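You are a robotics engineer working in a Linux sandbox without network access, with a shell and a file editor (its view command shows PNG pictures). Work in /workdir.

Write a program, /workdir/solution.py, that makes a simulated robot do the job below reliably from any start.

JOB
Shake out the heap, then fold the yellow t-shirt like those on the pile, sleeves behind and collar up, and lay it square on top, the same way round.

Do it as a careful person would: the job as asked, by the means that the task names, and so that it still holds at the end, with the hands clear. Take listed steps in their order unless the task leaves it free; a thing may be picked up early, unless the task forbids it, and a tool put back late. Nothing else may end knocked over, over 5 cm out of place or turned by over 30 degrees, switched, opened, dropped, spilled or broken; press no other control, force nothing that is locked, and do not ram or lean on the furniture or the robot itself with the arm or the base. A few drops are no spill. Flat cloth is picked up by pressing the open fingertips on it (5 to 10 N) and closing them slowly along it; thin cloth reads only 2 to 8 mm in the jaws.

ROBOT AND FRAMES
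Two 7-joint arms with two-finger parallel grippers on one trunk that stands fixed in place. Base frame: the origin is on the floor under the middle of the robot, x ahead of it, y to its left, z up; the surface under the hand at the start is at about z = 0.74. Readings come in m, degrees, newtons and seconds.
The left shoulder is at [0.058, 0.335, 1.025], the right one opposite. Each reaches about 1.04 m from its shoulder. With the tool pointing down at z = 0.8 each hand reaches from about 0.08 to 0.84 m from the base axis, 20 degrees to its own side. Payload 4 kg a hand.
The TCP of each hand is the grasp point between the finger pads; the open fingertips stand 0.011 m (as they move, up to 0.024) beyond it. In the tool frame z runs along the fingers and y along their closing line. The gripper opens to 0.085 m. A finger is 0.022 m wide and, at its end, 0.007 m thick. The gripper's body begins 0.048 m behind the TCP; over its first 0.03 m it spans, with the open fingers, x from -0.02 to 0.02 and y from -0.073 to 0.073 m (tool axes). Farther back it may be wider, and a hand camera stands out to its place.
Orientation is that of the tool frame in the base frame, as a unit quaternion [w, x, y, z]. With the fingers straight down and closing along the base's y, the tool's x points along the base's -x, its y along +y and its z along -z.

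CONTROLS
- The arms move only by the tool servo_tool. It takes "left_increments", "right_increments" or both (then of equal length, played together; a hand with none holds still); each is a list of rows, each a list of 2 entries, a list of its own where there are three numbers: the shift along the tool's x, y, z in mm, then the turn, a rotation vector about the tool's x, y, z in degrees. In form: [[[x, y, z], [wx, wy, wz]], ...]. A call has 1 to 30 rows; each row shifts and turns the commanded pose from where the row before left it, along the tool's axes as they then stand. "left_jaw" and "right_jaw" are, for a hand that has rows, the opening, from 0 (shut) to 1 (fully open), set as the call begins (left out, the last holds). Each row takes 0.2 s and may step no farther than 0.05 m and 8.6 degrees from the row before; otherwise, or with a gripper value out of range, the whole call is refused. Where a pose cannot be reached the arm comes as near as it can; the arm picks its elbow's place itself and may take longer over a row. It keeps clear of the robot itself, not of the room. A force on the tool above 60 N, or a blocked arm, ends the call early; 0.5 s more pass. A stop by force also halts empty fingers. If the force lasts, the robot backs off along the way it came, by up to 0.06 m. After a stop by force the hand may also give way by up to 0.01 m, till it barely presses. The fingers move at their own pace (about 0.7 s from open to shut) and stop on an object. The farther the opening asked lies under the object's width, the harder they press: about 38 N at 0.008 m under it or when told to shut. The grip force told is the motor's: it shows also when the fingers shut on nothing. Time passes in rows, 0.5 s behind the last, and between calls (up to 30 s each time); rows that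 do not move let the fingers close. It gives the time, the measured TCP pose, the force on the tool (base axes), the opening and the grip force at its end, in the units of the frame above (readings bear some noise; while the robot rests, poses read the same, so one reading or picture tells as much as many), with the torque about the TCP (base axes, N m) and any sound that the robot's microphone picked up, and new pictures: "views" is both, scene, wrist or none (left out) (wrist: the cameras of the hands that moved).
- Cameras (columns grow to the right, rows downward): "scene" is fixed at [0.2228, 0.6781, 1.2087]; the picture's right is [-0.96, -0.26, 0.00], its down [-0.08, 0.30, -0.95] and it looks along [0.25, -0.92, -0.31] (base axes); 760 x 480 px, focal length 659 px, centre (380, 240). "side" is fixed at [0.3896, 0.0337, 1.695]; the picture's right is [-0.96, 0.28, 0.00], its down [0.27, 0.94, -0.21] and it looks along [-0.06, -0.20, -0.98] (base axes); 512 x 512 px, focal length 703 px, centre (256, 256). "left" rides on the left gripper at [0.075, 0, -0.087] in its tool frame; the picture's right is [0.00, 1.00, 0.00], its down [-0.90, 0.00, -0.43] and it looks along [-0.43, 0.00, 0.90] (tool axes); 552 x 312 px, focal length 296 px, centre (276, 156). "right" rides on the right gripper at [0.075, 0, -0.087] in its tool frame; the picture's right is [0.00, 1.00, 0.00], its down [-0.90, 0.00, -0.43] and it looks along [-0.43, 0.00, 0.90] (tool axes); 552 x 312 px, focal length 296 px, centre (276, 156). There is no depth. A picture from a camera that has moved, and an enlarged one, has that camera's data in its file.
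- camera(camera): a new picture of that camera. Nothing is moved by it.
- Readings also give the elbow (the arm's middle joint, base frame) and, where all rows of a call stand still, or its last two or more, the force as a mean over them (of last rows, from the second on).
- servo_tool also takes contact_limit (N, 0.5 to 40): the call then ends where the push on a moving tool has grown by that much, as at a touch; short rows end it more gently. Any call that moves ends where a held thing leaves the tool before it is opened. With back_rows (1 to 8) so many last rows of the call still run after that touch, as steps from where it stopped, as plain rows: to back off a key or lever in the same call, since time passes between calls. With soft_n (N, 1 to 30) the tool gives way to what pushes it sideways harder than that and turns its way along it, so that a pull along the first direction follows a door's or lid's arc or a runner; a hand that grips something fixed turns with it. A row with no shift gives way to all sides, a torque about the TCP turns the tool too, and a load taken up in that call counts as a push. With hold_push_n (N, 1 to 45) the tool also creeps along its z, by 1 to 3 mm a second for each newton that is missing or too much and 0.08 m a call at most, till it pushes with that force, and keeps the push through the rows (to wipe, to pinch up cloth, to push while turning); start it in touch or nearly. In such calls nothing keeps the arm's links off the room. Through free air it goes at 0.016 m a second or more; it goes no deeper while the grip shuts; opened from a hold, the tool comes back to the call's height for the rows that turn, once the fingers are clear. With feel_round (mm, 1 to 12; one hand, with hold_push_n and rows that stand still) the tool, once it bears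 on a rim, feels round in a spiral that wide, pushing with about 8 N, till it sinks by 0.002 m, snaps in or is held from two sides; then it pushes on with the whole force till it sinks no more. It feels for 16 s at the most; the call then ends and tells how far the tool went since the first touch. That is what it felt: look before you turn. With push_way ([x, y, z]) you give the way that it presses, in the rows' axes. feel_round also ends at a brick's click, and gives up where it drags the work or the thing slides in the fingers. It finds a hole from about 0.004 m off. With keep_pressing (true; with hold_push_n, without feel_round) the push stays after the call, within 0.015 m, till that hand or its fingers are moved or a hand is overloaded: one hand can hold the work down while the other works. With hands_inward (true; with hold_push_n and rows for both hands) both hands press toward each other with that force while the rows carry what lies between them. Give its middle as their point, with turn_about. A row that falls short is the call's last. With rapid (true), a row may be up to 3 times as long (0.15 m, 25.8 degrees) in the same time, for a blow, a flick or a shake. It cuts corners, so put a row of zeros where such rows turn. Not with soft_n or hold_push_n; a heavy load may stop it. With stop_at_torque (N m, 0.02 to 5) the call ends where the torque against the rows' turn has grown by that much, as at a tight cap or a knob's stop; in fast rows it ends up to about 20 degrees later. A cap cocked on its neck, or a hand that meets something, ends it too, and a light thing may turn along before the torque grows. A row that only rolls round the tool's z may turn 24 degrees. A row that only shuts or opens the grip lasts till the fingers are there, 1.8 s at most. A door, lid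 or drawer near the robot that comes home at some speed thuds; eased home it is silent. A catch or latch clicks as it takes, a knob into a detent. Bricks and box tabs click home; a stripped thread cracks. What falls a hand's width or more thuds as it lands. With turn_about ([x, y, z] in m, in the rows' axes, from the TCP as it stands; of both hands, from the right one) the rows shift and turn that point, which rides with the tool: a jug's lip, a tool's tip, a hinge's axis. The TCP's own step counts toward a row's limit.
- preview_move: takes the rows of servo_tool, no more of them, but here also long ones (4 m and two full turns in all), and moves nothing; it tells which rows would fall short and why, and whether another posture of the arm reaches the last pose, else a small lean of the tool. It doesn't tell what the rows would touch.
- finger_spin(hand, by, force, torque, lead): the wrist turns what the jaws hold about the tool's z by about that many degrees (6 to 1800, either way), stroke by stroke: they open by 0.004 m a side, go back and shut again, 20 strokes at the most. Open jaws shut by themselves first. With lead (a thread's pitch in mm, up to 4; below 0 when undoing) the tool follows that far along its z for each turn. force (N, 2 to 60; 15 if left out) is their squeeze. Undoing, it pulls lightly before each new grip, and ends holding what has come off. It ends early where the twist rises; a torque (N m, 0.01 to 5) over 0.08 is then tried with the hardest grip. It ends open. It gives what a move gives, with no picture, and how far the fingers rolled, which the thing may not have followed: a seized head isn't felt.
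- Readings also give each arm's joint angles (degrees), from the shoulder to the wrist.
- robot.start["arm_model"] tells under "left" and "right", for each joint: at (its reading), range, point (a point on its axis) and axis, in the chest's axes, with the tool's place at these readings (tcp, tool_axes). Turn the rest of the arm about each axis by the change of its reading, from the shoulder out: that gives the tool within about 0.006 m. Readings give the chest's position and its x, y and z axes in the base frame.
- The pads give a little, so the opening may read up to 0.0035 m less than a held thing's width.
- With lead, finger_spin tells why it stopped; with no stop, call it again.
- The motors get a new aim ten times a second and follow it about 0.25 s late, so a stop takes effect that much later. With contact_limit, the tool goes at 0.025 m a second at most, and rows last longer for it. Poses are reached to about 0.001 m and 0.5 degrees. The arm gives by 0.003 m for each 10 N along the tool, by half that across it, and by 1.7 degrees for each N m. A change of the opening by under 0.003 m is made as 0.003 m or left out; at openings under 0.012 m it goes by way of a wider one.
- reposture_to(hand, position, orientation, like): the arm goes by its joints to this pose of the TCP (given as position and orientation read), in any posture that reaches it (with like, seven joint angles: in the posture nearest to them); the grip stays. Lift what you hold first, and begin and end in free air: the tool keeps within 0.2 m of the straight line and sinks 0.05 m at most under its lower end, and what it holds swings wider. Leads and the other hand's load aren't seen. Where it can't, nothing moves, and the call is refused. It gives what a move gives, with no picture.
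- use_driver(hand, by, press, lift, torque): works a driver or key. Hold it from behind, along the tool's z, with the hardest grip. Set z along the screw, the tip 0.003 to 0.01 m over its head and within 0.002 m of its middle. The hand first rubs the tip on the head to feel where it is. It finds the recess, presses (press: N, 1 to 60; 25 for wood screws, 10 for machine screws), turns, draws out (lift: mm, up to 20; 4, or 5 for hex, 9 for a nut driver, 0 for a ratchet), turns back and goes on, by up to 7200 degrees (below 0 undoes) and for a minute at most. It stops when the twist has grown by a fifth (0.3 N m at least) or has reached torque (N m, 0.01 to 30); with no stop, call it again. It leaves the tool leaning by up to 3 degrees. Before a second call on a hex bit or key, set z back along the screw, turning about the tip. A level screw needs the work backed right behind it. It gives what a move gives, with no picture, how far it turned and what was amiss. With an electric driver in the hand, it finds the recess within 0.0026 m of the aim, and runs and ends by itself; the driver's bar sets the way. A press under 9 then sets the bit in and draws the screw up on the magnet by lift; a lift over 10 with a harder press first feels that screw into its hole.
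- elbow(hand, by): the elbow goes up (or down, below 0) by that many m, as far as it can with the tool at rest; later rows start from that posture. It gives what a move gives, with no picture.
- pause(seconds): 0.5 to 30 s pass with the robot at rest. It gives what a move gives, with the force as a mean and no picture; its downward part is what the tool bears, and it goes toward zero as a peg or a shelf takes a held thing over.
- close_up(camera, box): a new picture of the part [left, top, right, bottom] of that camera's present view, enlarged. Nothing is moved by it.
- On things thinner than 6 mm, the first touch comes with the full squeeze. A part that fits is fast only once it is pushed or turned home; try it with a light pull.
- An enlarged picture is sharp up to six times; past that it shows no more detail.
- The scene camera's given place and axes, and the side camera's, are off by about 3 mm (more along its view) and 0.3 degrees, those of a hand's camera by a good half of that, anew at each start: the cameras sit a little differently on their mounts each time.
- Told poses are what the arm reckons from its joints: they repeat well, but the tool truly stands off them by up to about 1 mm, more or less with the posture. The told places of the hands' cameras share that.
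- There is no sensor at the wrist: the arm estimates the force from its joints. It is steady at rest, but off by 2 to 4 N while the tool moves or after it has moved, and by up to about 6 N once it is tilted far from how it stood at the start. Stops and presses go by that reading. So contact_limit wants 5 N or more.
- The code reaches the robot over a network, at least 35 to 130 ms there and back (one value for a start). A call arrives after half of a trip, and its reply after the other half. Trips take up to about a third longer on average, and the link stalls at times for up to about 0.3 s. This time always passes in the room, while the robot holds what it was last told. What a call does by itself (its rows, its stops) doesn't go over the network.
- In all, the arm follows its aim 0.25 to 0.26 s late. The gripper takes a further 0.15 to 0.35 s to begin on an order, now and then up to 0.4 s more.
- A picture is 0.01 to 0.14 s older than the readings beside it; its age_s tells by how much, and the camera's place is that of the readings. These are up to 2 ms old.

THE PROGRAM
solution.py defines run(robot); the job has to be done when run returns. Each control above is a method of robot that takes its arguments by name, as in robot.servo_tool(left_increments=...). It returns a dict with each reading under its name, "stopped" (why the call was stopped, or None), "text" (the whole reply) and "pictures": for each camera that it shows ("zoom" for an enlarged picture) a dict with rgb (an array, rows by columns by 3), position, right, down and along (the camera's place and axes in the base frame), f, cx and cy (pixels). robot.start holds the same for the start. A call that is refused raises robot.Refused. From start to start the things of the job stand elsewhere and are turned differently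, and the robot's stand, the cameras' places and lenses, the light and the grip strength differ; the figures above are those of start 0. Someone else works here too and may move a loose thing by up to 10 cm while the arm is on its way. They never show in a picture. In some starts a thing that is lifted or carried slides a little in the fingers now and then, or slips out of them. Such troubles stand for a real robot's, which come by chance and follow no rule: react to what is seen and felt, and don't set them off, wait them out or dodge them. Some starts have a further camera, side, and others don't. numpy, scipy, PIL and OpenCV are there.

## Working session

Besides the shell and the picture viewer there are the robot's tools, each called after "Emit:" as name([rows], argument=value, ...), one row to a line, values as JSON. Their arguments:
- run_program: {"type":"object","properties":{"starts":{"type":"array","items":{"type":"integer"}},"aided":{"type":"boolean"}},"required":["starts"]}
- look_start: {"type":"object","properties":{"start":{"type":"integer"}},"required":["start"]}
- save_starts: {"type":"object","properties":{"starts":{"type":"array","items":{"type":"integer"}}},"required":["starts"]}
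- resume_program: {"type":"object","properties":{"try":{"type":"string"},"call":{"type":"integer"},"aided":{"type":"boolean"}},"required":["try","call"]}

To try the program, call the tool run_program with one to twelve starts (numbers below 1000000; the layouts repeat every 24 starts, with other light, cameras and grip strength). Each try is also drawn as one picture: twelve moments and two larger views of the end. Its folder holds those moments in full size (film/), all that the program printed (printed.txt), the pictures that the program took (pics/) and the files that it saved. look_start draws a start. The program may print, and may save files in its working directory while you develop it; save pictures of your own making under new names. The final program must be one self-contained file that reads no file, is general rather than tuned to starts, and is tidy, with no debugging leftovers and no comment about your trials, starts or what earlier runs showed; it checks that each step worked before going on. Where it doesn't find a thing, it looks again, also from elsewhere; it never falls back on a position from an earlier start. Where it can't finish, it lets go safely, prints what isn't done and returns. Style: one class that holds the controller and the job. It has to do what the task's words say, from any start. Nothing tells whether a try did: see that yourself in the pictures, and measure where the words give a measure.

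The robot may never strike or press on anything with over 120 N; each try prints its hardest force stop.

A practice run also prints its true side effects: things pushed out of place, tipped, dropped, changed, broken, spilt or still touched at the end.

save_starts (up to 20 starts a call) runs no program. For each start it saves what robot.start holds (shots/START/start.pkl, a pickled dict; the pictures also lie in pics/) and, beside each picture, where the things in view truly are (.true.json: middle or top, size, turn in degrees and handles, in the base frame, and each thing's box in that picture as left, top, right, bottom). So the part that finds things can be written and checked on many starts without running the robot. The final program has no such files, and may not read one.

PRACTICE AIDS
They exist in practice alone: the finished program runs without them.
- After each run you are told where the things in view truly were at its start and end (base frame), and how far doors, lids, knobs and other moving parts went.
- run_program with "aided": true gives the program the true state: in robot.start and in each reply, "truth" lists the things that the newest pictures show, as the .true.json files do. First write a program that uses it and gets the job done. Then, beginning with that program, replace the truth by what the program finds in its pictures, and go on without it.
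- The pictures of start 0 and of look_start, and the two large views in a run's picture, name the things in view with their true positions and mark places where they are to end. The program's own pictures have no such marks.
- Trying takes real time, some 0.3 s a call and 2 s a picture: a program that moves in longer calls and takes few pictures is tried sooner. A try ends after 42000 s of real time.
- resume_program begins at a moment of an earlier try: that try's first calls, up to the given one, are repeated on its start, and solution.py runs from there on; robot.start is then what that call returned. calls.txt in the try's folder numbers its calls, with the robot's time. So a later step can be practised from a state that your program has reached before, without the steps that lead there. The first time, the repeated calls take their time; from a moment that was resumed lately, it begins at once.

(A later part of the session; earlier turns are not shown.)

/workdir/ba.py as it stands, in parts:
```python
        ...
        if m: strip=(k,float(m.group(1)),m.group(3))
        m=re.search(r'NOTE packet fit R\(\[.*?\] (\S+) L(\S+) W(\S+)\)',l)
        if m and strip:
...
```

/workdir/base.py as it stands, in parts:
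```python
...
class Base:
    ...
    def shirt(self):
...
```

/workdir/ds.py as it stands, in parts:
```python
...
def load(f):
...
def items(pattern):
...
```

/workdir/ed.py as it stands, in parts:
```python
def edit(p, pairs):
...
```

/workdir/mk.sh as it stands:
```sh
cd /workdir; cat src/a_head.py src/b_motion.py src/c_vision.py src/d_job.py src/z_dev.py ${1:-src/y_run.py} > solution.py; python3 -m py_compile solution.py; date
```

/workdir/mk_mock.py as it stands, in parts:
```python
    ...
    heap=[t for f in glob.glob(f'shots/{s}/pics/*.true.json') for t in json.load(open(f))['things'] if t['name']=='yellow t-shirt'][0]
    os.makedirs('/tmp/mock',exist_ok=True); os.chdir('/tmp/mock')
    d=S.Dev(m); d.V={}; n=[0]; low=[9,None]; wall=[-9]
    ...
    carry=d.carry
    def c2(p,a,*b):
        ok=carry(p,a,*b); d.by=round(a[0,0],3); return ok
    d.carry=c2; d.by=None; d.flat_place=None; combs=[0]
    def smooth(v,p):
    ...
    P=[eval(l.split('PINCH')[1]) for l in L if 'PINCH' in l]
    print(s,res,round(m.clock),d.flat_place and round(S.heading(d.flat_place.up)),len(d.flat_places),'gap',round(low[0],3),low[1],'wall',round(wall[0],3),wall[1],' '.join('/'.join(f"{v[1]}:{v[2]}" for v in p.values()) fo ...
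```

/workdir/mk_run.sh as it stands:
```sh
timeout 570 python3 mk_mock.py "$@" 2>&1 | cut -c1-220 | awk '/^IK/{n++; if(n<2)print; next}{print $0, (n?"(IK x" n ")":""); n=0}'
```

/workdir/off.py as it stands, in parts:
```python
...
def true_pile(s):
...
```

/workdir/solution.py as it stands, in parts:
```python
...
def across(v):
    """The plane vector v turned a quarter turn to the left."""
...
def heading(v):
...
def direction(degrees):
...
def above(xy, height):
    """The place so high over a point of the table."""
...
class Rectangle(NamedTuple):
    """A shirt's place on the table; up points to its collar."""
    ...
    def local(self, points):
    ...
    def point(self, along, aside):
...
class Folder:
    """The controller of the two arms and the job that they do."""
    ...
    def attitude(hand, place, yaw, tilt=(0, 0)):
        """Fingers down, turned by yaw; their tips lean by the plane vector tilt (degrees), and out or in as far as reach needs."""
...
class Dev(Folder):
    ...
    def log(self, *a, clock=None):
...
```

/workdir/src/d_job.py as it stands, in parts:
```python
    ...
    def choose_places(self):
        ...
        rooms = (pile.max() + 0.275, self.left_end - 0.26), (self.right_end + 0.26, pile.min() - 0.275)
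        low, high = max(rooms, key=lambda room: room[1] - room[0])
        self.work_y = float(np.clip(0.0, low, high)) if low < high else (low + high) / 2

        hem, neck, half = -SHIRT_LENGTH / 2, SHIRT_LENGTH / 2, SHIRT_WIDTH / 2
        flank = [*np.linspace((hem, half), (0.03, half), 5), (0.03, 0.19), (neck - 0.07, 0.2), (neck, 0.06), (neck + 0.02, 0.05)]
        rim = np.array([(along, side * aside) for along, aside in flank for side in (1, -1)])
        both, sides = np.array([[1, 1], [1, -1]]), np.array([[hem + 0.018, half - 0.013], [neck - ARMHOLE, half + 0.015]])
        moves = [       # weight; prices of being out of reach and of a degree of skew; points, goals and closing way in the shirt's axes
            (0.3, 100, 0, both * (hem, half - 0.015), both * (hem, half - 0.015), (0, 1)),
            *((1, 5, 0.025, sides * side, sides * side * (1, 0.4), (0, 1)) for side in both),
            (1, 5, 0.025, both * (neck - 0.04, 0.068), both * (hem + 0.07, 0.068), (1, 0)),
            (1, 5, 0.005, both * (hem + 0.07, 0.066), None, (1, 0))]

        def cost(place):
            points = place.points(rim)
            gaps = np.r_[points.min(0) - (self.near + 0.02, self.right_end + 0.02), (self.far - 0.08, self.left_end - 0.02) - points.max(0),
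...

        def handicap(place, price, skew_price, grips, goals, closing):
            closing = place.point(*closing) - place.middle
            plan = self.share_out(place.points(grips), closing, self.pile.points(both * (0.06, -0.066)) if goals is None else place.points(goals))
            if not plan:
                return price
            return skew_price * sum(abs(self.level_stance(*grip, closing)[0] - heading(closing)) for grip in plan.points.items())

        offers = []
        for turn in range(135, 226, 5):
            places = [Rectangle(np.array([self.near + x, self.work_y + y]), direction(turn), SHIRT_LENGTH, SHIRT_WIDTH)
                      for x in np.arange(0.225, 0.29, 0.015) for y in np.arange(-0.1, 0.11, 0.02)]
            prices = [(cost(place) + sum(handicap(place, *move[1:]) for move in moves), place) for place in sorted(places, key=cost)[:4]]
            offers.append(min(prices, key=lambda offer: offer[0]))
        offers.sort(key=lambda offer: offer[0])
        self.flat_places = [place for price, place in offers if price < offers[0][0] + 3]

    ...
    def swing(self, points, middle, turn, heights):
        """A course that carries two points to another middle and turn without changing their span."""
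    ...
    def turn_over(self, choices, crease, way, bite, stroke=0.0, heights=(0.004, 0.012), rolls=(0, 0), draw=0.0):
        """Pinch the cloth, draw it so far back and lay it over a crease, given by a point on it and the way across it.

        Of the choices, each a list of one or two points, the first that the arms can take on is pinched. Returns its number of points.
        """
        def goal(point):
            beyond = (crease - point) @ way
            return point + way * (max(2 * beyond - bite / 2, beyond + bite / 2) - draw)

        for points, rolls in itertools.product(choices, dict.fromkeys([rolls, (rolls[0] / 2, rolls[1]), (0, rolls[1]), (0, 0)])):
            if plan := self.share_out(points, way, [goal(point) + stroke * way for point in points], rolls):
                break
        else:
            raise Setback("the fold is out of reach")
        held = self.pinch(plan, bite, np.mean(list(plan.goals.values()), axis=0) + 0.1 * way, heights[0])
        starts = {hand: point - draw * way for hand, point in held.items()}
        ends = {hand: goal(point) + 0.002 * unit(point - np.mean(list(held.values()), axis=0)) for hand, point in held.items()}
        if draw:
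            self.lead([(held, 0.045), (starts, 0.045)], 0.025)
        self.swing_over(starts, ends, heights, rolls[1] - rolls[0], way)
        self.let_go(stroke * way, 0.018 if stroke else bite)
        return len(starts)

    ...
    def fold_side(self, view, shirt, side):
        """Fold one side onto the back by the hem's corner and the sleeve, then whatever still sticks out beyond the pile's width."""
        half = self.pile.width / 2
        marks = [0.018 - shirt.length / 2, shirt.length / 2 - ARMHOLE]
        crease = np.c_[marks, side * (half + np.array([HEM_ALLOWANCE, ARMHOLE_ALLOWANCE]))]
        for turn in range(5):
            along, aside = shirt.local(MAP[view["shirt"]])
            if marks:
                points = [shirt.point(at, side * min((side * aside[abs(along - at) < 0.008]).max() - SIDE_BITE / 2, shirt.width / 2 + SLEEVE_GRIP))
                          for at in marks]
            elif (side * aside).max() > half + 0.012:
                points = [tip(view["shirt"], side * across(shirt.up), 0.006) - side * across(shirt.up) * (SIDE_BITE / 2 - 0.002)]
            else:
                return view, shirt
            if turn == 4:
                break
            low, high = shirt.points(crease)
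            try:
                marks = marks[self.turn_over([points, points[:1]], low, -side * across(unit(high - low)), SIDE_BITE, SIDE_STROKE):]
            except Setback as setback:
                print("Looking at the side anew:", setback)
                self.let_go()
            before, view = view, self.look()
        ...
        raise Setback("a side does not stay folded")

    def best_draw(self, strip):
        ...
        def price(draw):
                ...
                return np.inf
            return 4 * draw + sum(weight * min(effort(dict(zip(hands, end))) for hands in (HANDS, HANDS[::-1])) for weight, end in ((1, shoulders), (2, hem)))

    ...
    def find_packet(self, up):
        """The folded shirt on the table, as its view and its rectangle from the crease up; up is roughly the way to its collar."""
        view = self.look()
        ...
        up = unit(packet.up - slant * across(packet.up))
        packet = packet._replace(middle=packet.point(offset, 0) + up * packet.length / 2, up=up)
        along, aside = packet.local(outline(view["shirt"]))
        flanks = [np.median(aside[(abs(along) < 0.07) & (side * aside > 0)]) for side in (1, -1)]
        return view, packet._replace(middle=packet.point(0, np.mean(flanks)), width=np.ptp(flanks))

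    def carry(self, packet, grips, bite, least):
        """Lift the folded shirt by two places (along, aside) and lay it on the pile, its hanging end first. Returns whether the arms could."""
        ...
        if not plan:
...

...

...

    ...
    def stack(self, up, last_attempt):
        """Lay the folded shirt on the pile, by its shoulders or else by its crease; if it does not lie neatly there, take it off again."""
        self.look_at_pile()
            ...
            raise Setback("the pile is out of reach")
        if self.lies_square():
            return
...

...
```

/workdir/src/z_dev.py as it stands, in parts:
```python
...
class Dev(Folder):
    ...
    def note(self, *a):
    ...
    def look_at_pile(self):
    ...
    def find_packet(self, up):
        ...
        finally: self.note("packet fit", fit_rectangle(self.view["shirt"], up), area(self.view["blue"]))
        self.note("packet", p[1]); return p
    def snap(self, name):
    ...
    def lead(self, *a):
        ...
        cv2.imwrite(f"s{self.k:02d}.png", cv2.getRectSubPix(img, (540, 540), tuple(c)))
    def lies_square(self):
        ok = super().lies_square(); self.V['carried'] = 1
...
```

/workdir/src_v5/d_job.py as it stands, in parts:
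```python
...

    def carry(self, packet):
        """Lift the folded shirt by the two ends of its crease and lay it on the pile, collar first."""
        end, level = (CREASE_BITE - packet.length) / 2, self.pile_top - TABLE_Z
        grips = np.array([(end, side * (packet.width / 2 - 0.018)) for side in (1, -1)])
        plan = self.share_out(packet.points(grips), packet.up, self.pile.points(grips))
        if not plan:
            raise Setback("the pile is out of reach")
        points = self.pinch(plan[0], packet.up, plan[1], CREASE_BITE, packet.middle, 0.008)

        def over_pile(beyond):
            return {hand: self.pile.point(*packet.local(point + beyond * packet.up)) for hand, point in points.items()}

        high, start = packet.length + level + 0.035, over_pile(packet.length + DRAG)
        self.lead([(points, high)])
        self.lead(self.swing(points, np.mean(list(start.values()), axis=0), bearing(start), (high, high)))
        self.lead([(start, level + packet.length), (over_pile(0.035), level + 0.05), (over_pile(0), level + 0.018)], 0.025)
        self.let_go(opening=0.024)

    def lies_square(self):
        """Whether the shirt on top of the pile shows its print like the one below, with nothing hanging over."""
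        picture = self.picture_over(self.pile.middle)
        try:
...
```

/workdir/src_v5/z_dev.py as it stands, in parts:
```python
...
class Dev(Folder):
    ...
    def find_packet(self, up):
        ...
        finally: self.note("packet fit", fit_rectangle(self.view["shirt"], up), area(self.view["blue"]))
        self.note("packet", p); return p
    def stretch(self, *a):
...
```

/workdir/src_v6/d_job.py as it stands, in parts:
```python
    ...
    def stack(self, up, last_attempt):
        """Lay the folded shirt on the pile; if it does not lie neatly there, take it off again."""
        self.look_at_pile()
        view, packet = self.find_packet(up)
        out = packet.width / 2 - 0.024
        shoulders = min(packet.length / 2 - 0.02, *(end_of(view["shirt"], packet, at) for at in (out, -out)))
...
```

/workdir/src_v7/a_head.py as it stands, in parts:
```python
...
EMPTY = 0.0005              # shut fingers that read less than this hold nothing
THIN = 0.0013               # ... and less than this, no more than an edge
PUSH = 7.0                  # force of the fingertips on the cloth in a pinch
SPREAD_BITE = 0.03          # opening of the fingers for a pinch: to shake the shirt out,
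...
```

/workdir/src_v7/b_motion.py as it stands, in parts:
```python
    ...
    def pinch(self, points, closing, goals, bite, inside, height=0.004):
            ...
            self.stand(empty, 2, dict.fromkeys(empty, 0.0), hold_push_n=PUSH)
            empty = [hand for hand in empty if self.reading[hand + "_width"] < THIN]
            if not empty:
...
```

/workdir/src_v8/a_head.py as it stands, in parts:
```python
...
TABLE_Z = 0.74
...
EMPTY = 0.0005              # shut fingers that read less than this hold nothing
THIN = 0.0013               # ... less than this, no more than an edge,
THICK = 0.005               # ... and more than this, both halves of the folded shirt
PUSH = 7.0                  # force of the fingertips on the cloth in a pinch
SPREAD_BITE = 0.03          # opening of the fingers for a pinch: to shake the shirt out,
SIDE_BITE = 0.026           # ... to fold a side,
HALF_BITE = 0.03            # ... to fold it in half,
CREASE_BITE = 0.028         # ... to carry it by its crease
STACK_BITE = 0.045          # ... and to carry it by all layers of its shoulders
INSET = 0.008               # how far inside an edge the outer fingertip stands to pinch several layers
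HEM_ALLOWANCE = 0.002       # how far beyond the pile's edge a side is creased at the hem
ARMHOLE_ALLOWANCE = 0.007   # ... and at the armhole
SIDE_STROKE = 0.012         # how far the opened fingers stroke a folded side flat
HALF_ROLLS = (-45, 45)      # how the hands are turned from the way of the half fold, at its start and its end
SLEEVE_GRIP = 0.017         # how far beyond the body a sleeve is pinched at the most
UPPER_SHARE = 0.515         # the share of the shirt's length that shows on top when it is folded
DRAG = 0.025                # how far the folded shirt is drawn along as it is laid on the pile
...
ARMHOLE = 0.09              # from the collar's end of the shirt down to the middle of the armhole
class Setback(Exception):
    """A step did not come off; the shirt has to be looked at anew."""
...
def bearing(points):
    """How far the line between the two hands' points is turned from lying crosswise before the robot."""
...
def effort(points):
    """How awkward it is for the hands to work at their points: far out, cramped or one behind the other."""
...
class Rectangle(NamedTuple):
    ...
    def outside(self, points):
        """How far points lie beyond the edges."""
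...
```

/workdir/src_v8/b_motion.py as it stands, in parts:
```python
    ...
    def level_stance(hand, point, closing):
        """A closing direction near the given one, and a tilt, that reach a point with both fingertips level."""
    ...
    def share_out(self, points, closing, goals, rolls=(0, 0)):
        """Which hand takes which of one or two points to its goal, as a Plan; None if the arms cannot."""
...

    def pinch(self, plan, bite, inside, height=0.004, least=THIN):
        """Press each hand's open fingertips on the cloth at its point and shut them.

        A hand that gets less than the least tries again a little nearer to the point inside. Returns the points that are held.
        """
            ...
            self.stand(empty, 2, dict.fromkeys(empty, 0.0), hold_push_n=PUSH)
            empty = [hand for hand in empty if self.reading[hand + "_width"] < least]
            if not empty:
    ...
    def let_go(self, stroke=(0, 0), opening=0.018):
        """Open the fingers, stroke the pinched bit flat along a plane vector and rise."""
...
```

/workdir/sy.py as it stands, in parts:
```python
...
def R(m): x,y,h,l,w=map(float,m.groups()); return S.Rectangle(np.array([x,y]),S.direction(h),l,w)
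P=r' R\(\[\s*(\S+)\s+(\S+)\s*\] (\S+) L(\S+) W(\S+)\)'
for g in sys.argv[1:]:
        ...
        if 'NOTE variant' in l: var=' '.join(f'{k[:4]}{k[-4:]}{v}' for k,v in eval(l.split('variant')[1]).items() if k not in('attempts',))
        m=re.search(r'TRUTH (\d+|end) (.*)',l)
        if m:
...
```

View /workdir/v/m.png

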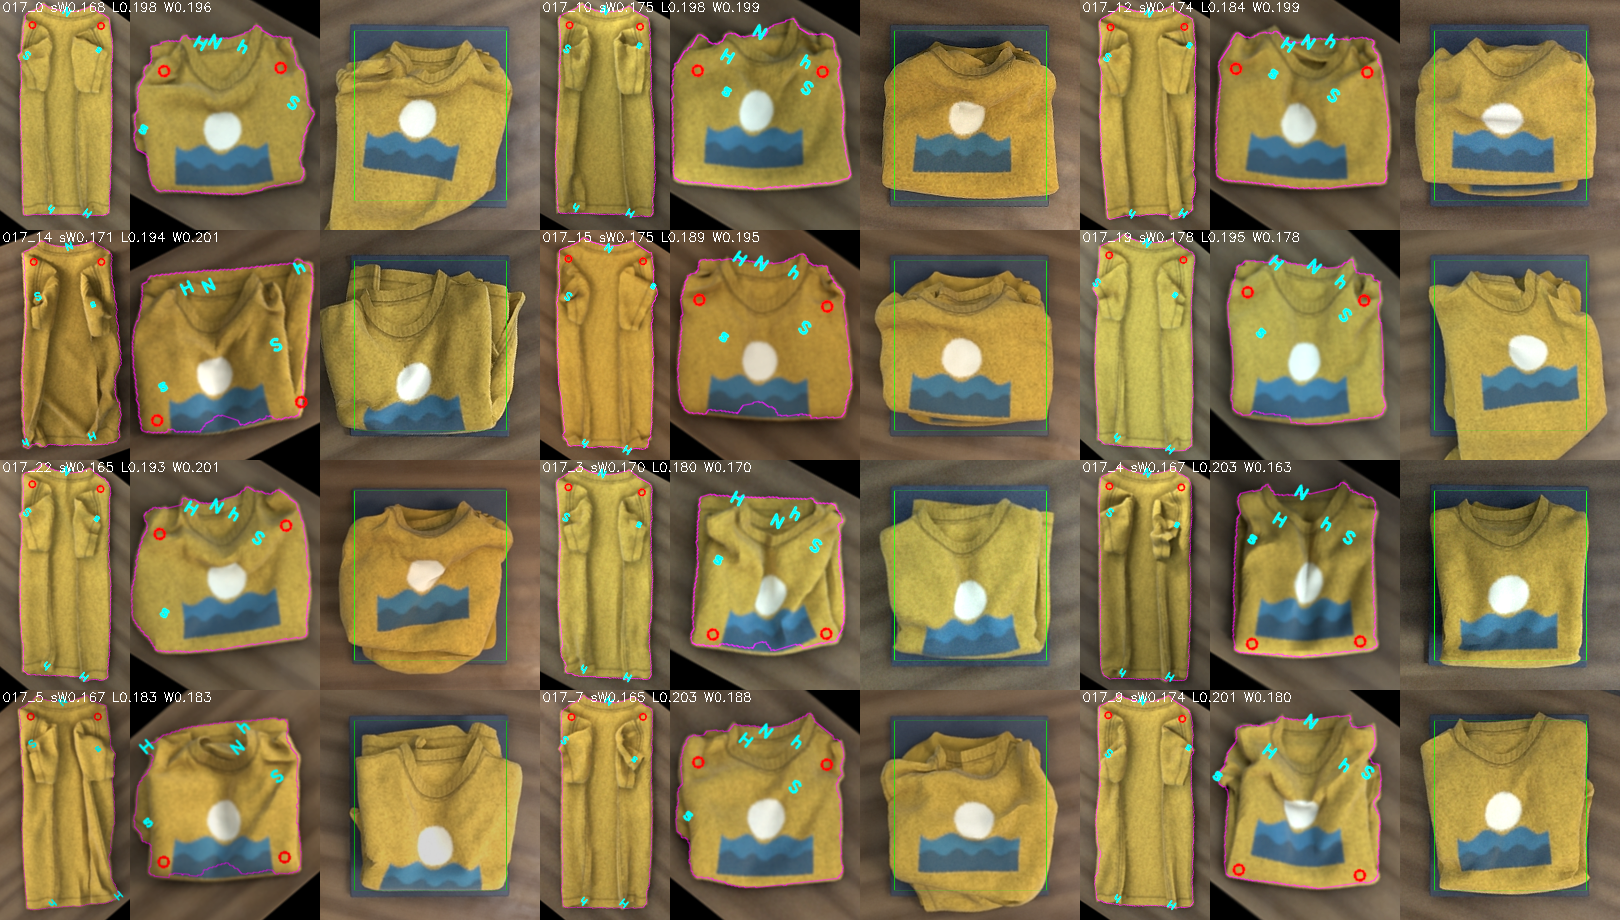

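```bash
cd /workdir && grep "TRUTH end" runs/017_start4/log.txt | cut -c14-; python3 - <<'E'
import json,glob,re,numpy as np
t=json.load(open(glob.glob('shots/4/pics/*side.true.json')[0] if glob.glob('shots/4/pics/*side.true.json') else glob.glob('shots/4/pics/*.true.json')[0]))
for x in t['things']: print({k:v for k,v in x.items()})
import solution as S, off
for d in ['013_start0','013_start10','013_start19','013_start22','014_start0','014_start10','014_start15','016_start7','017_start3','017_start4','017_start9']:
    for l in open(f'runs/{d}/log.txt'):
        m=re.search(r'TRUTH end (.*)',l)
        if m:
            T=eval(m.group(1)); pile=off.true_pile(int(d.split('start')[1])); c=np.array(T['corners'])
            print(d,[tuple(int(v*1e3) for v in pile.local(p[:2])) for p in c],np.round(np.linalg.norm(c[:,:2]-np.roll(c[:,:2],1,0),axis=1),3),T.get('lies_open'), {k:v for k,v in T.items() if k not in('name','centre','corners','own_corners','neck','box','top_z')})
E
```

```text
 TRUTH end {'name': 'yellow t-shirt', 'centre': [0.552, -0.266, 0.803], 'corners': [[0.463, -0.339, 0.788], [0.638, -0.362, 0.792], [0.646, -0.178, 0.798], [0.474, -0.178, 0.799]], 'top_z': 0.826, 'own_corners': [[0.615, -0.256, 0.799], [0.609, -0.312, 0.806], [0.587, -0.31, 0.801], [0.586, -0.228, 0.798]], 'lies_open': 0.29, 'neck': [0.648, -0.264, 0.79]}
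{'name': 'yellow t-shirt', 'centre': [0.555, 0.062, 0.774], 'corners': [[0.449, 0.051, 0.744], [0.595, -0.034, 0.752], [0.663, 0.064, 0.742], [0.56, 0.18, 0.745]], 'top_z': 0.854, 'own_corners': [[0.453, 0.084, 0.742], [0.535, 0.036, 0.741], [0.601, -0.024, 0.743], [0.561, 0.166, 0.741]], 'lies_open': 0.23, 'neck': [0.662, 0.062, 0.751], 'box': [96, 233, 241, 391]}
{'name': 'folded yellow t-shirt', 'centre': [0.566, -0.266, 0.778], 'size': [0.18, 0.199, 0.02], 'yaw': -95.0, 'tilt': 0, 'foot_top_z': [0.768, 0.789], 'box': [291, 61, 466, 226]}
{'name': 'folded yellow t-shirt', 'centre': [0.569, -0.263, 0.758], 'size': [0.18, 0.199, 0.02], 'yaw': -96.0, 'tilt': 0, 'foot_top_z': [0.745, 0.77], 'box': [287, 101, 373, 229]}
{'name': 'pile board', 'centre': [0.57, -0.264, 0.744], 'size': [0.21, 0.24, 0.008], 'yaw': -95.0, 'tilt': 0, 'foot_top_z': [0.74, 0.748], 'box': [253, 37, 486, 264]}
013_start0 [(-86, -93), (80, -97), (85, 92), (-87, 90)] [0.184 0.168 0.191 0.173] 0.31 {'lies_open': 0.31}
013_start10 [(-83, 89), (-83, -87), (101, -68), (81, 98)] [0.165 0.178 0.186 0.168] 0.29 {'lies_open': 0.29}
013_start19 [(-91, -85), (85, -97), (80, 95), (-92, 89)] [0.175 0.177 0.193 0.173] 0.3 {'lies_open': 0.3}
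013_start22 [(-98, 92), (-89, -85), (84, -89), (65, 111)] [0.164 0.179 0.174 0.202] 0.31 {'lies_open': 0.31}
014_start0 [(-94, -67), (69, -91), (85, 84), (-97, 82)] [0.15  0.165 0.177 0.183] 0.27 {'lies_open': 0.27}
014_start10 [(-85, 73), (-87, -73), (84, -85), (86, 90)] [0.173 0.148 0.172 0.176] 0.27 {'lies_open': 0.27}
014_start15 [(-89, 77), (-78, -66), (82, -128), (84, 106)] [0.177 0.145 0.173 0.236] 0.31 {'lies_open': 0.31}
016_start7 [(-89, -82), (76, -83), (85, 90), (-83, 89)] [0.171 0.166 0.174 0.17 ] 0.27 {'lies_open': 0.27}
017_start3 [(-86, -81), (76, -101), (95, 66), (-83, 89)] [0.171 0.164 0.169 0.181] 0.29 {'lies_open': 0.29}
017_start4 [(-96, -81), (80, -89), (72, 94), (-99, 79)] [0.161 0.177 0.184 0.172] 0.29 {'lies_open': 0.29}
017_start9 [(-91, 85), (-83, -91), (96, -86), (77, 102)] [0.17  0.178 0.18  0.19 ] 0.32 {'lies_open': 0.32}
```

```bash
cd /workdir && cat > sk.py <<'E'
"""skew of halves on the table and on the pile: sk.py glob"""
import sys,glob,re,numpy as np
import solution as S, off
def R(m): x,y,h,l,w=map(float,m.groups()); return S.Rectangle(np.array([x,y]),S.direction(h),l,w)
P=r' R\(\[\s*(\S+)\s+(\S+)\s*\] (\S+) L(\S+) W(\S+)\)'
for g in sys.argv[1:]:
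  for d in sorted(glob.glob('runs/'+g)):
    T=None; out=''; L=open(d+'/log.txt').read().splitlines(); q=None; done=False
    for i,l in enumerate(L):
        m=re.search(r'TRUTH (\d+|end) (.*)',l)
        if m:
            T=eval(m.group(2))
            if m.group(1)=='end' and T and q and not done:
                pile=off.true_pile(int(d.split('start')[1])); a=lambda p:pile.local(np.array(p[:2]))[1]*1e3; c=T['own_corners']
                out+=f" | end N{a(T['neck']):4.0f} hem{a(c[0]):4.0f}{a(c[1]):5.0f} pile h{S.heading(pile.up):4.0f} lean "+' '.join('%3.0f,%3.0f'%tuple(np.degrees(np.arcsin(np.array([f[:2]@pile.up,f[:2]@S.across(pile.up)])))) for h,sd in(('left',1),('right',-1)) for f in [S.Folder.attitude(h,S.above(pile.point(-.08,sd*.07),.07),0).apply([0,0,1])]); done=True
        m=re.search('strip'+P,l)
        if m and T and not q:
            s=R(m); a=lambda p:-s.local(np.array(p[:2]))[1]*1e3; c=T['own_corners']
            out=f"strip N{a(T['neck']):4.0f} hem{a(c[0]):4.0f}{a(c[1]):4.0f}"
        m=re.search('NOTE packet'+P,l)
        if m and T and not q:
            q=R(m); a=lambda p:q.local(np.array(p[:2]))[1]*1e3; c=T['own_corners']
            pin=[eval(x.split('PINCH')[1]) for x in L[i:] if 'PINCH' in x][:1]
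            out+=f" | packet turn{(S.heading(q.up)-S.heading(-s.up)+180)%360-180:5.1f} N{a(T['neck']):4.0f} hem{a(c[0]):4.0f}{a(c[1]):4.0f} pinch "+(' '.join(f'{v[1]}:{v[2]}' for k,v in sorted(pin[0].items())) if pin else '').ljust(12)
    if done: print(d[5:].replace('start','').ljust(7),out)
E
python3 sk.py '013_*' '014_*' 017_start3 017_start4 017_start9 017_start5 017_start14
```

```text
013_0   strip N   2 hem  61 -73 | packet turn  2.2 N  -9 hem  51 -61 pinch 0:0 0:0      | end N   6 hem  51  -81 pile h -25 lean   0,  0   0,  0
013_1   strip N  -5 hem  50 -50 | packet turn -0.8 N  28 hem  57 -40 pinch 0:0 0:0      | end N  31 hem  62  -96 pile h  22 lean   0,  0   0,  0
013_10  strip N -11 hem  59 -39 | packet turn  4.1 N -16 hem  36 -37 pinch 0:0 -10:6    | end N   3 hem  12  -41 pile h  10 lean   0,  0   0,  0
013_11  strip N   3 hem  63 -71 | packet turn  1.0 N -15 hem  40 -72 pinch 0:0 0:0      | end N  10 hem  34 -113 pile h -33 lean   2, -0   0,  0
013_14  strip N   1 hem  36 -93 | packet turn  9.7 N -21 hem  11-119 pinch 0:0 -20:30   | end N   9 hem  34 -129 pile h -24 lean   0,  0   0,  0
013_15  strip N -10 hem  73 -40 | packet turn  3.6 N -37 hem  46 -40 pinch 0:0 0:0      | end N -21 hem  54 -106 pile h  15 lean   0,  0   0,  0
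013_17  strip N  -7 hem  79 -46 | packet turn  1.8 N  -2 hem  70 -37 pinch 0:0 10:12    | end N   9 hem  49  -43 pile h  -9 lean   0,  0   0,  0
013_19  strip N  -0 hem  81 -47 | packet turn -3.9 N   5 hem 105 -15 pinch 0:0 -40:21   | end N  -8 hem  93  -81 pile h -13 lean   0,  0   0,  0
013_22  strip N  -7 hem  56 -61 | packet turn  3.5 N  -8 hem  53 -48 pinch 0:0 0:0      | end N   8 hem  49  -51 pile h  -3 lean   8, -7   0,  0
013_5   strip N  -1 hem  84 -42 | packet turn  1.9 N   8 hem  74 -42 pinch 0:0          | end N -42 hem  -3  -25 pile h  13 lean  11,-38   0,  0
013_7   strip N   2 hem  41 -42 | packet turn  7.2 N   3 hem  30 -45 pinch 0:0 40:24    | end N  -1 hem  41  -57 pile h -15 lean   0,  0   0,  0
014_0   strip N   2 hem   7  -7 | packet turn -0.3 N   2 hem   2  -9 pinch 0:0 0:0      | end N   7 hem   9  -16 pile h -25 lean   0,  0   0,  0
014_1   strip N   9 hem  15 -13 | packet turn -2.5 N  20 hem  31   9 pinch 0:0 0:0      | end N  22 hem  20   -5 pile h  22 lean   0,  0   0,  0
014_10  strip N  -3 hem  20 -26 | packet turn  1.9 N  -4 hem   9 -11 pinch 0:0 0:0      | end N   1 hem  17  -11 pile h  10 lean   0,  0   0,  0
014_14  strip N   5 hem  12 -17 | packet turn  6.7 N  -7 hem   6 -18 pinch 0:0 0:36     | end N  18 hem  80  -59 pile h -24 lean   0,  0   0,  0
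014_15  strip N   4 hem  11 -20 | packet turn  4.1 N  -0 hem  18   6 pinch 0:0 -20:9    | end N  29 hem  27  -89 pile h  15 lean   0,  0   0,  0
014_22  strip N   5 hem  -2 -34 | packet turn  1.1 N   5 hem   1 -34 pinch 0:0 0:3      | end N   4 hem  31  -60 pile h  -3 lean   8, -7   0,  0
014_5   strip N  -4 hem  38 -13 | packet turn  5.6 N -29 hem  -9 -22 pinch 0:0 0:0      | end N  -8 hem  -1  -37 pile h  13 lean  11,-38   0,  0
014_9   strip N  -5 hem  20  -6 | packet turn -2.7 N  11 hem  20   7 pinch 0:0 0:0      | end N  12 hem  13  -17 pile h  20 lean   5,-16   0,  0
017_3   strip N  -5 hem  42 -41 | packet turn  0.0 N -10 hem  36 -32 pinch 0:0 0:0      | end N   6 hem  17  -39 pile h -21 lean   4, -2   0,  0
017_4   strip N   5 hem  46 -44 | packet turn  1.0 N   1 hem  27 -29 pinch 0:0 0:0      | end N   9 hem  14  -42 pile h  -5 lean   0,  0   0,  0
017_9   strip N  -7 hem  48 -53 | packet turn  0.7 N  -5 hem  42 -48 pinch 0:0 0:0      | end N  11 hem  37  -63 pile h  20 lean   5,-16   0,  0
017_5   strip N  -9 hem  94 -28 | packet turn  1.5 N -20 hem  87 -27 pinch 0:0 0:0      | end N  -8 hem  11  -61 pile h  13 lean  11,-38   0,  0
017_14  strip N  -1 hem  41 -84 | packet turn -0.1 N   6 hem  32-104 pinch 0:0 0:15     | end N  37 hem  66 -120 pile h -24 lean   0,  0   0,  0
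```

```bash
cd /workdir && python3 mm.py 300 's0[3-8].png' 0 017_start5 017_start14 016_start7 016_start14; grep -E "PINCH|held|NOTE flat|PRINT|NOTE R" runs/017_start14/log.txt runs/017_start5/log.txt | cut -c14-220
```

```text
t14/log.txt:[  115  30.7] PINCH {'l': ([0.58, 0.402], 0, 0), 'r': ([0.721, 0.283], 60, 42)}
t14/log.txt:[  365  41.3] NOTE held [0.0041, 0.0019] 
t14/log.txt:[ 1032  67.2] PINCH {'r': ([0.657, 0.331], 30, 39), 'l': ([0.681, 0.574], 0, 0)}
t14/log.txt:[ 1297  79.6] NOTE held [0.0019, 0.0036] 
t14/log.txt:[ 1775 102.9] NOTE flat R([0.661 0.348] 161.6 L0.387 W0.280) call 41
t14/log.txt:[ 1775 102.9] PINCH {'r': ([0.789, 0.178], 30, 39), 'l': ([0.514, 0.236], 0, 0)}
t14/log.txt:[ 1920 111.4] NOTE held [0.0019, 0.0041] 
t14/log.txt:[ 2121 122.0] PINCH {'l': ([0.866, 0.404], 0, 21)}
t14/log.txt:[ 2230 130.3] NOTE held [0.0031] 
t14/log.txt:[ 2361 138.4] PINCH {'l': ([0.615, 0.524], 0, 0)}
t14/log.txt:[ 2604 148.9] NOTE held [0.0043] 
t14/log.txt:[ 2774 156.4] PINCH {'l': ([0.765, 0.402], 0, 0)}
t14/log.txt:[ 3049 167.1] NOTE held [0.0053] 
t14/log.txt:[ 3189 176.1] PINCH {'r': ([0.5, 0.331], 25, 21), 'l': ([0.542, 0.448], -45, 0)}
t14/log.txt:[ 3476 187.5] NOTE held [0.0029, 0.0036] 
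t14/log.txt:[ 3911 205.4] PINCH {'l': ([0.596, 0.453], 0, 0), 'r': ([0.538, 0.293], 0, 15)}
t14/log.txt:[ 4230 216.9] NOTE held [0.0043, 0.0024] 
t5/log.txt:[  129  35.0] PINCH {'l': ([0.599, -0.202], 0, 9), 'r': ([0.721, -0.343], 0, 0)}
t5/log.txt:[  285  44.9] NOTE held [0.0032, 0.0027] 
t5/log.txt:[  875  70.2] PINCH {'r': ([0.68, -0.119], 0, 0), 'l': ([0.678, 0.13], 0, 0)}
t5/log.txt:[ 1092  82.9] NOTE held [0.0036, 0.0027] 
t5/log.txt:[ 1506 103.5] NOTE flat R([0.607 0.013] 145.4 L0.391 W0.290) call 40
t5/log.txt:[ 1506 103.5] PINCH {'r': ([0.681, -0.193], 0, 0), 'l': ([0.431, -0.056], 0, 0)}
t5/log.txt:[ 1671 111.9] NOTE held [0.0027, 0.0032] 
t5/log.txt:[ 1892 120.9] PINCH {'r': ([0.822, 0.006], 30, 27), 'l': ([0.612, 0.199], 0, 0)}
t5/log.txt:[ 2130 132.7] NOTE held [0.0027, 0.0048] 
t5/log.txt:[ 2382 144.2] PINCH {'r': ([0.444, 0.051], 45, 0), 'l': ([0.524, 0.146], -45, 0)}
t5/log.txt:[ 2688 156.1] NOTE held [0.0036, 0.0036] 
t5/log.txt:[ 3127 175.8] PINCH {'l': ([0.577, 0.121], 0, 0), 'r': ([0.488, 0.01], 0, 0)}
t5/log.txt:[ 3290 184.1] NOTE held [0.0053, 0.0044] 
```

View /workdir/v/m.png

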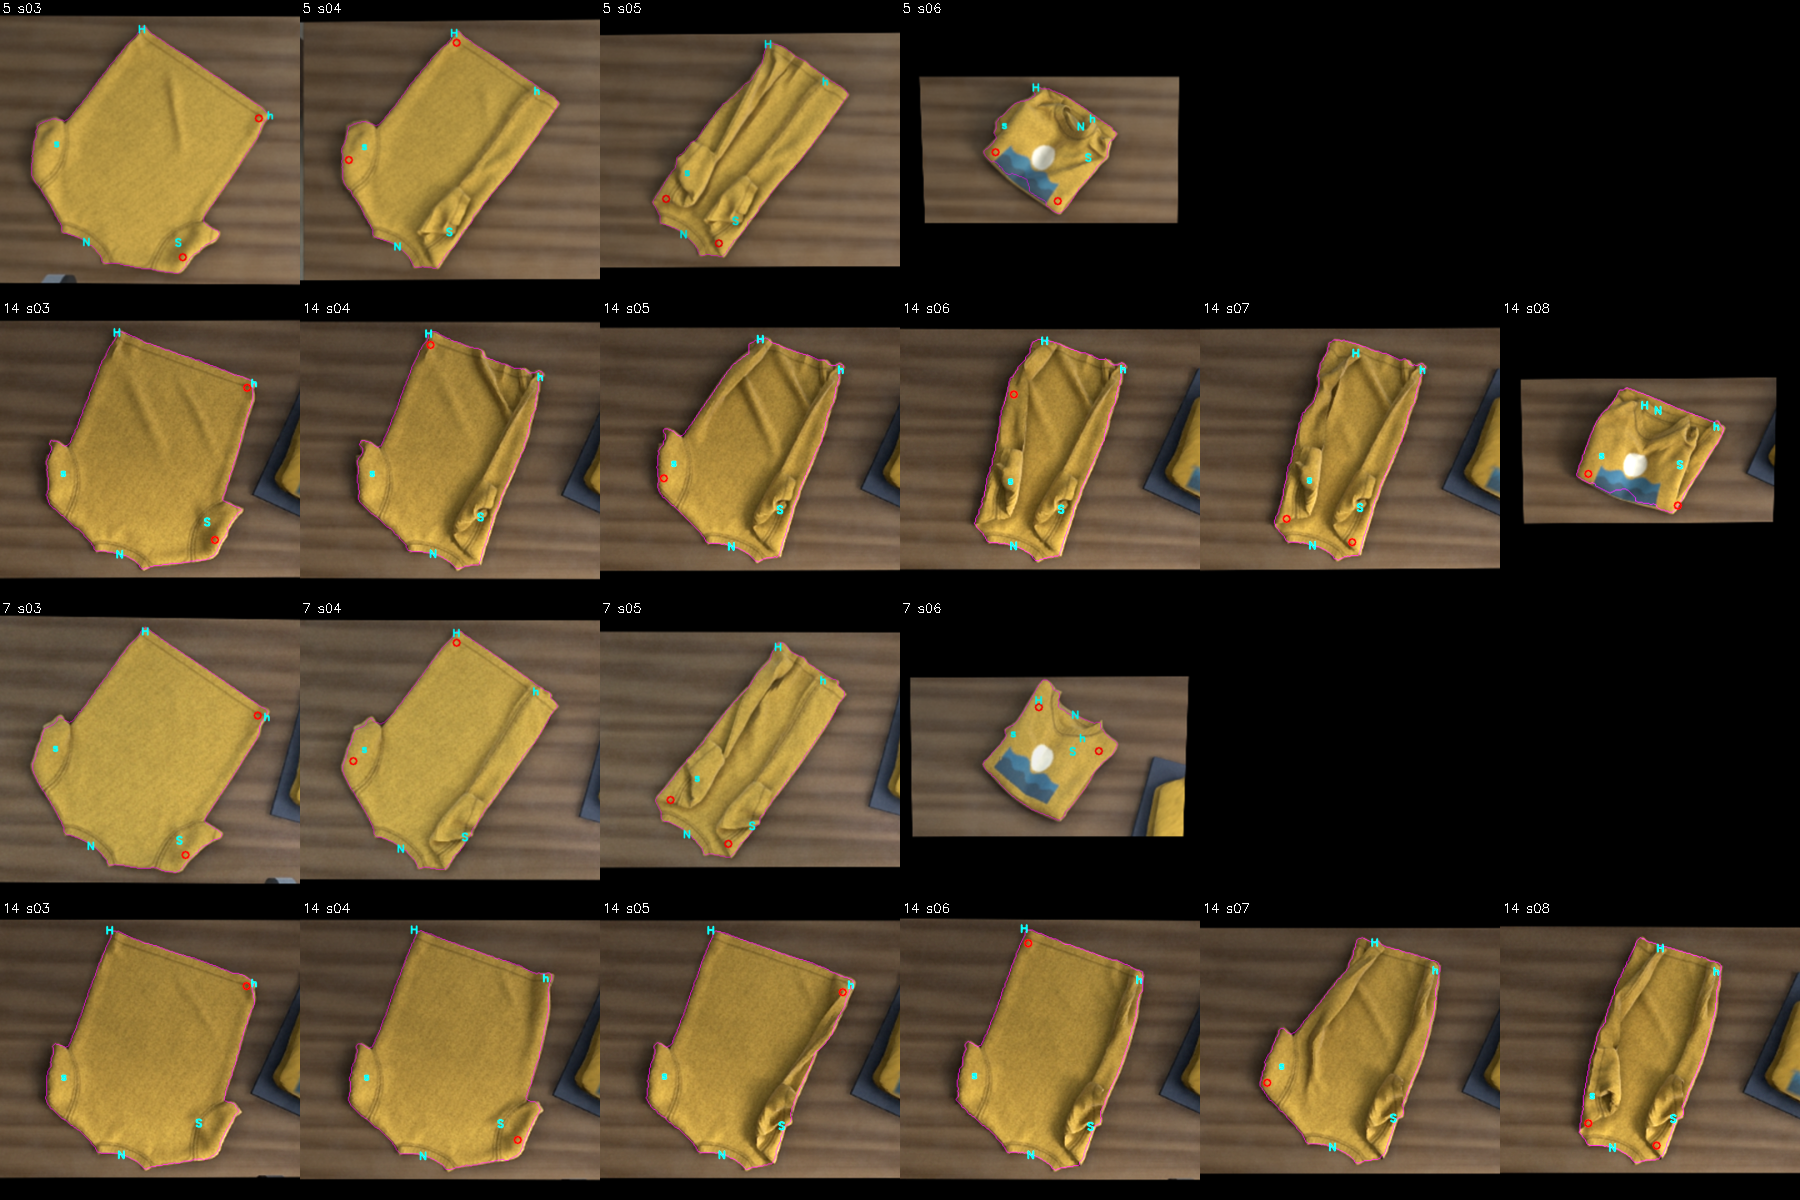

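```bash
cd /workdir && cp -r src src_v9 && cat > e18.py <<'E'
from ed import edit
edit('src/a_head.py',[
("""THIN = 0.0013               # ... less than this, no more than an edge,
THICK = 0.005               # ... and more than this, both halves of the folded shirt
""","""THIN = 0.0013               # ... and less than this, no more than an edge
"""),
("""HALF_BITE = 0.03            # ... to fold it in half,
CREASE_BITE = 0.028         # ... to carry it by its crease
STACK_BITE = 0.045          # ... and to carry it by all layers of its shoulders
INSET = 0.008               # how far inside an edge the outer fingertip stands to pinch several layers
""","""HALF_BITE = 0.03            # ... to fold it in half
CREASE_BITE = 0.028         # ... and to carry it by its crease
CREASE_INSET = 0.018        # how far from its ends the crease is pinched
MOST_LEAN = 28              # a hand that leans farther shoves a side along instead of turning it over
"""),
("HALF_ROLLS = (-45, 45) ","HALF_ROLLS = (0, 0)    "),
("UPPER_SHARE = 0.515 ","UPPER_SHARE = 0.53  "),
])
edit('src/b_motion.py',[
("def pinch(self, plan, bite, inside, height=0.004, least=THIN):","def pinch(self, plan, bite, inside, height=0.004):"),
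("A hand that gets less than the least tries again","A hand that gets no more than an edge tries again"),
('self.reading[hand + "_width"] < least]','self.reading[hand + "_width"] < THIN]'),
])
edit('src/d_job.py',[
(("        moves = [       # weight","        offers = []"),'''        moves = [       # weight; prices of being out of reach and of an awkward pinch; points, goals and closing way in the shirt's axes
            (0.3, 100, 0, both * (hem, half - 0.015), both * (hem, half - 0.015), (0, 1)),
            *((1, 5, 1, sides * side, sides * side * (1, 0.4), (0, 1)) for side in both),
            (0.5, 5, 1, both * (neck - 0.04, 0.068), both * (hem + 0.12, 0.068), (1, 0))]

        def cost(place):
            points = place.points(rim)
            gaps = np.r_[points.min(0) - (self.near + 0.02, self.right_end + 0.02), (self.far - 0.08, self.left_end - 0.02) - points.max(0),
                         self.pile.outside(points).min() - 0.055]
            efforts = [weight * min(effort(dict(zip(hands, place.points(grips)))) for hands in (HANDS, HANDS[::-1])) for weight, _, _, grips, *_ in moves]
            return 1000 * np.maximum(-gaps, 0).sum() + 15 * max(0.025 - gaps[-1], 0) + sum(efforts)

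        def handicap(place, price, stance_price, grips, goals, closing):
            closing = place.point(*closing) - place.middle
            plan = self.share_out(place.points(grips), closing, place.points(goals))
            if not plan:
                return price
            stances = [self.level_stance(*grip, closing) for grip in plan.points.items()]
            return min(price, stance_price * sum(abs(line - heading(closing)) / 30 + (np.linalg.norm(tilt) / MOST_LEAN) ** 4 for line, tilt in stances))

'''),
("sorted(places, key=cost)[:4]]","sorted(places, key=cost)[:8]]"),
("""            if plan := self.share_out(points, way, [goal(point) + stroke * way for point in points], rolls):
                break
""","""            plan = self.share_out(points, way, [goal(point) + stroke * way for point in points], rolls)
            if plan and (len(points) == 1 or not stroke or max(map(np.linalg.norm, plan.tilts.values())) < MOST_LEAN):
                break
"""),
("""        marks = [0.018 - shirt.length / 2, shirt.length / 2 - ARMHOLE]
        crease = np.c_[marks, side * (half + np.array([HEM_ALLOWANCE, ARMHOLE_ALLOWANCE]))]""","""        marks = [shirt.length / 2 - ARMHOLE, 0.018 - shirt.length / 2]
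        crease = np.c_[marks, side * (half + np.array([ARMHOLE_ALLOWANCE, HEM_ALLOWANCE]))]"""),
("low, high = shirt.points(crease)","high, low = shirt.points(crease)"),
("for weight, end in ((1, shoulders), (2, hem)))","for weight, end in ((1, shoulders), (2, crease), (1, hem)))"),
("""        packet = packet._replace(middle=packet.point(offset, 0) + up * packet.length / 2, up=up)
""","""        length = self.pile.length + 0.008
        packet = Rectangle(packet.point(offset, 0) + up * length / 2, up, length, packet.width)
"""),
("""        flanks = [np.median(aside[(abs(along) < 0.07) & (side * aside > 0)]) for side in (1, -1)]
        return view, packet._replace(""","""        flanks = [np.median(aside[(abs(along + 0.045) < 0.035) & (side * aside > 0)]) for side in (1, -1)]
        return packet._replace("""),
('"""The folded shirt on the table, as its view and its rectangle from the crease up;','"""The folded shirt on the table, as a rectangle from its crease up;'),
(("    def carry(self, packet, grips","    def lies_square"),'''    def carry(self, packet):
        """Lift the folded shirt by the ends of its crease, so that it hangs smooth, and lay it on the pile, collar first."""
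        along, level = (CREASE_BITE - packet.length) / 2, self.pile_top - TABLE_Z
        grips = np.array([(along, side * (packet.width / 2 - CREASE_INSET)) for side in (1, -1)])
        plan = self.share_out(packet.points(grips), packet.up, self.pile.points(grips))
        if not plan:
            raise Setback("the pile is out of reach")
        points = self.pinch(plan, CREASE_BITE, packet.middle, 0.01)

        def over_pile(short):
            return {hand: self.pile.point(*packet.local(point + short * packet.up)) for hand, point in points.items()}

        hang = packet.length / 2 - along
        high, start = hang + level + 0.045, over_pile(hang + DRAG)
        lifted = {hand: point - along * packet.up for hand, point in points.items()}
        self.lead([(lifted, high)])
        self.lead(self.swing(lifted, np.mean(list(start.values()), axis=0), bearing(start), (high, high)))
        self.lead([(start, level + hang + 0.01), (over_pile(0.03), level + 0.055), (over_pile(0), level + 0.032), (over_pile(0), level + 0.018)], 0.025)
        self.let_go(opening=0.024)

'''),
(('        """Lay the folded shirt on the pile, by its shoulders',"        if self.lies_square():"),'''        """Lay the folded shirt on the pile; if it does not lie neatly there, take it off again."""
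        self.look_at_pile()
        self.carry(self.find_packet(up))
'''),
])
edit('src/z_dev.py',[('self.note("packet", p[1]); return p','self.note("packet", p); return p')])
for f in ('mk_mock.py',):
    edit(f,[("""    def c2(p,a,*b):
        ok=carry(p,a,*b); d.by=round(a[0,0],3); return ok
    d.carry=c2; d.by""","""    d.by""")])
E
python3 e18.py && sed 's#/tmp/mock#/tmp/mock2#g' mk_mock.py > mk_mock2.py && sh mk.sh && (sh mk_run.sh 0 1 2 3 4 5 6 7 8 9 10 11 & sh mk_run2.sh 12 13 14 15 16 17 18 19 20 21 22 23; wait)
```

```text
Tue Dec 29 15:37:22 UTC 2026
12 ok 120 -135 7 gap 0.02 (1, 'right') wall -0.038 2 0:0/0:0 0:0/0:0 0:0/0:0 0:0/0:0 0:0/0:0 0:0/0:0 BY None draw 0.08 0 
13 ok 119 -135 14 gap 0.019 (1, 'right') wall -0.014 6 0:0/0:0 0:0/0:0 0:0/0:0 0:0/0:0 0:0/0:0 0:0/0:0 BY None draw 0.02 0 
14 ok 146 160 4 gap 0.005 (2, 'right') wall -0.041 2 0:0/-60:45 30:45/0:6 0:0 0:6 0:0 0:21 0:18/0:0 0:0/0:21 BY None draw 0.12 2 
15 ok 121 -135 5 gap 0.032 (1, 'right') wall -0.035 6 0:0/0:0 0:0/0:0 0:0/0:0 0:0/0:0 0:0/0:0 0:0/0:0 BY None draw 0.1 0 
16 ok 121 -145 8 gap 0.01 (1, 'right') wall -0.034 3 0:0/0:0 0:0/0:0 0:0/0:21 0:0/0:0 0:0/0:0 0:0/0:0 BY None draw 0.12 0 
17 ok 121 -135 3 gap 0.024 (5, 'right') wall -0.027 1 0:0/0:0 0:0/0:0 0:0/0:0 0:0/0:0 0:0/0:0 0:0/0:0 BY None draw 0.04 0 
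18 ok 120 -135 5 gap 0.014 (1, 'right') wall -0.047 1 0:0/0:0 0:0/0:0 0:0/0:12 0:0/0:0 0:0/0:0 0:0/0:0 BY None draw 0.08 0 
19 ok 121 -145 4 gap 0.032 (1, 'right') wall -0.031 3 0:0/-10:9 0:6/0:0 0:0/0:18 0:0/0:0 0:0/0:0 0:0/0:0 BY None draw 0.12 0 
20 ok 121 -135 4 gap 0.018 (1, 'right') wall -0.039 1 0:0/0:0 0:0/0:0 0:0/0:0 0:0/0:0 0:0/0:0 0:0/0:0 BY None draw 0.1 0 
21 ok 120 -135 14 gap 0.042 (1, 'left') wall -0.021 6 0:0/0:0 0:0/0:0 0:0/0:0 0:0/0:0 0:0/0:0 0:0/0:0 BY None draw 0.04 0 
22 ok 120 -135 12 gap 0.021 (1, 'right') wall -0.015 3 0:0/0:0 0:0/0:0 0:0/0:18 0:0/0:0 0:0/0:0 0:0/0:0 BY None draw 0.12 0 
23 ok 120 -135 11 gap 0.031 (5, 'right') wall -0.027 2 0:0/0:0 0:0/0:0 0:0/0:0 0:0/0:0 0:0/0:0 0:0/0:0 BY None draw 0.06 0 
0 ok 120 -135 9 gap 0.02 (1, 'right') wall -0.017 2 0:0/0:0 0:0/0:0 0:0/0:0 0:0/0:0 0:0/0:0 0:0/0:0 BY None draw 0.02 0 
1 ok 120 -135 13 gap 0.024 (5, 'right') wall -0.02 2 0:0/0:0 0:0/0:0 0:0/0:0 0:0/0:0 0:0/0:0 0:0/0:0 BY None draw 0.04 0 
2 ok 120 -135 11 gap 0.035 (1, 'right') wall -0.047 1 0:0/0:0 0:0/0:0 0:0/0:12 0:0/0:0 0:0/0:0 0:0/0:0 BY None draw 0.12 0 
3 ok 121 -135 5 gap 0.024 (5, 'right') wall -0.047 1 0:0/0:0 0:0/0:0 0:0/0:12 0:0/0:0 0:0/0:0 0:0/0:0 BY None draw 0.12 0 
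4 ok 121 -145 4 gap 0.012 (1, 'right') wall -0.033 3 0:0/0:0 0:3/0:0 0:0/0:21 0:0/0:0 0:0/0:0 0:0/0:0 BY None draw 0.12 0 
5 ok 121 145 12 gap 0.015 (1, 'right') wall -0.038 4 0:12/0:0 0:0/0:0 0:0/0:0 0:0/10:24 0:0/0:0 0:0/0:0 BY None draw 0.12 0 
6 ok 119 -135 13 gap 0.014 (1, 'right') wall -0.012 2 0:0/0:0 0:0/0:0 0:0/0:0 0:0/0:0 0:0/0:0 0:0/0:0 BY None draw 0.02 0 
7 ok 122 -145 4 gap 0.018 (1, 'right') wall -0.031 3 0:0/0:0 0:9/0:0 0:0/0:18 0:0/0:0 0:0/0:0 0:0/0:0 BY None draw 0.12 0 
8 ok 120 -135 4 gap 0.024 (1, 'right') wall -0.048 1 0:0/0:3 0:0/0:0 0:0/0:12 0:0/0:0 0:0/0:0 0:0/0:0 BY None draw 0.12 0 
9 ok 120 -135 12 gap 0.032 (1, 'right') wall -0.041 6 0:0/0:0 0:0/0:0 0:0/0:15 0:0/0:0 0:0/0:0 0:0/0:0 BY None draw 0.12 0 
10 ok 120 -135 7 gap 0.032 (1, 'right') wall -0.019 6 0:0/0:0 0:0/0:0 0:0/0:0 0:0/0:0 0:0/0:0 0:0/0:0 BY None draw 0.1 0 
11 ok 122 -135 14 gap 0.032 (1, 'right') wall -0.025 2 0:0/0:0 0:0/0:0 0:0/0:0 0:0/0:0 0:0/0:0 0:0/0:0 BY None draw 0.04 0 
```

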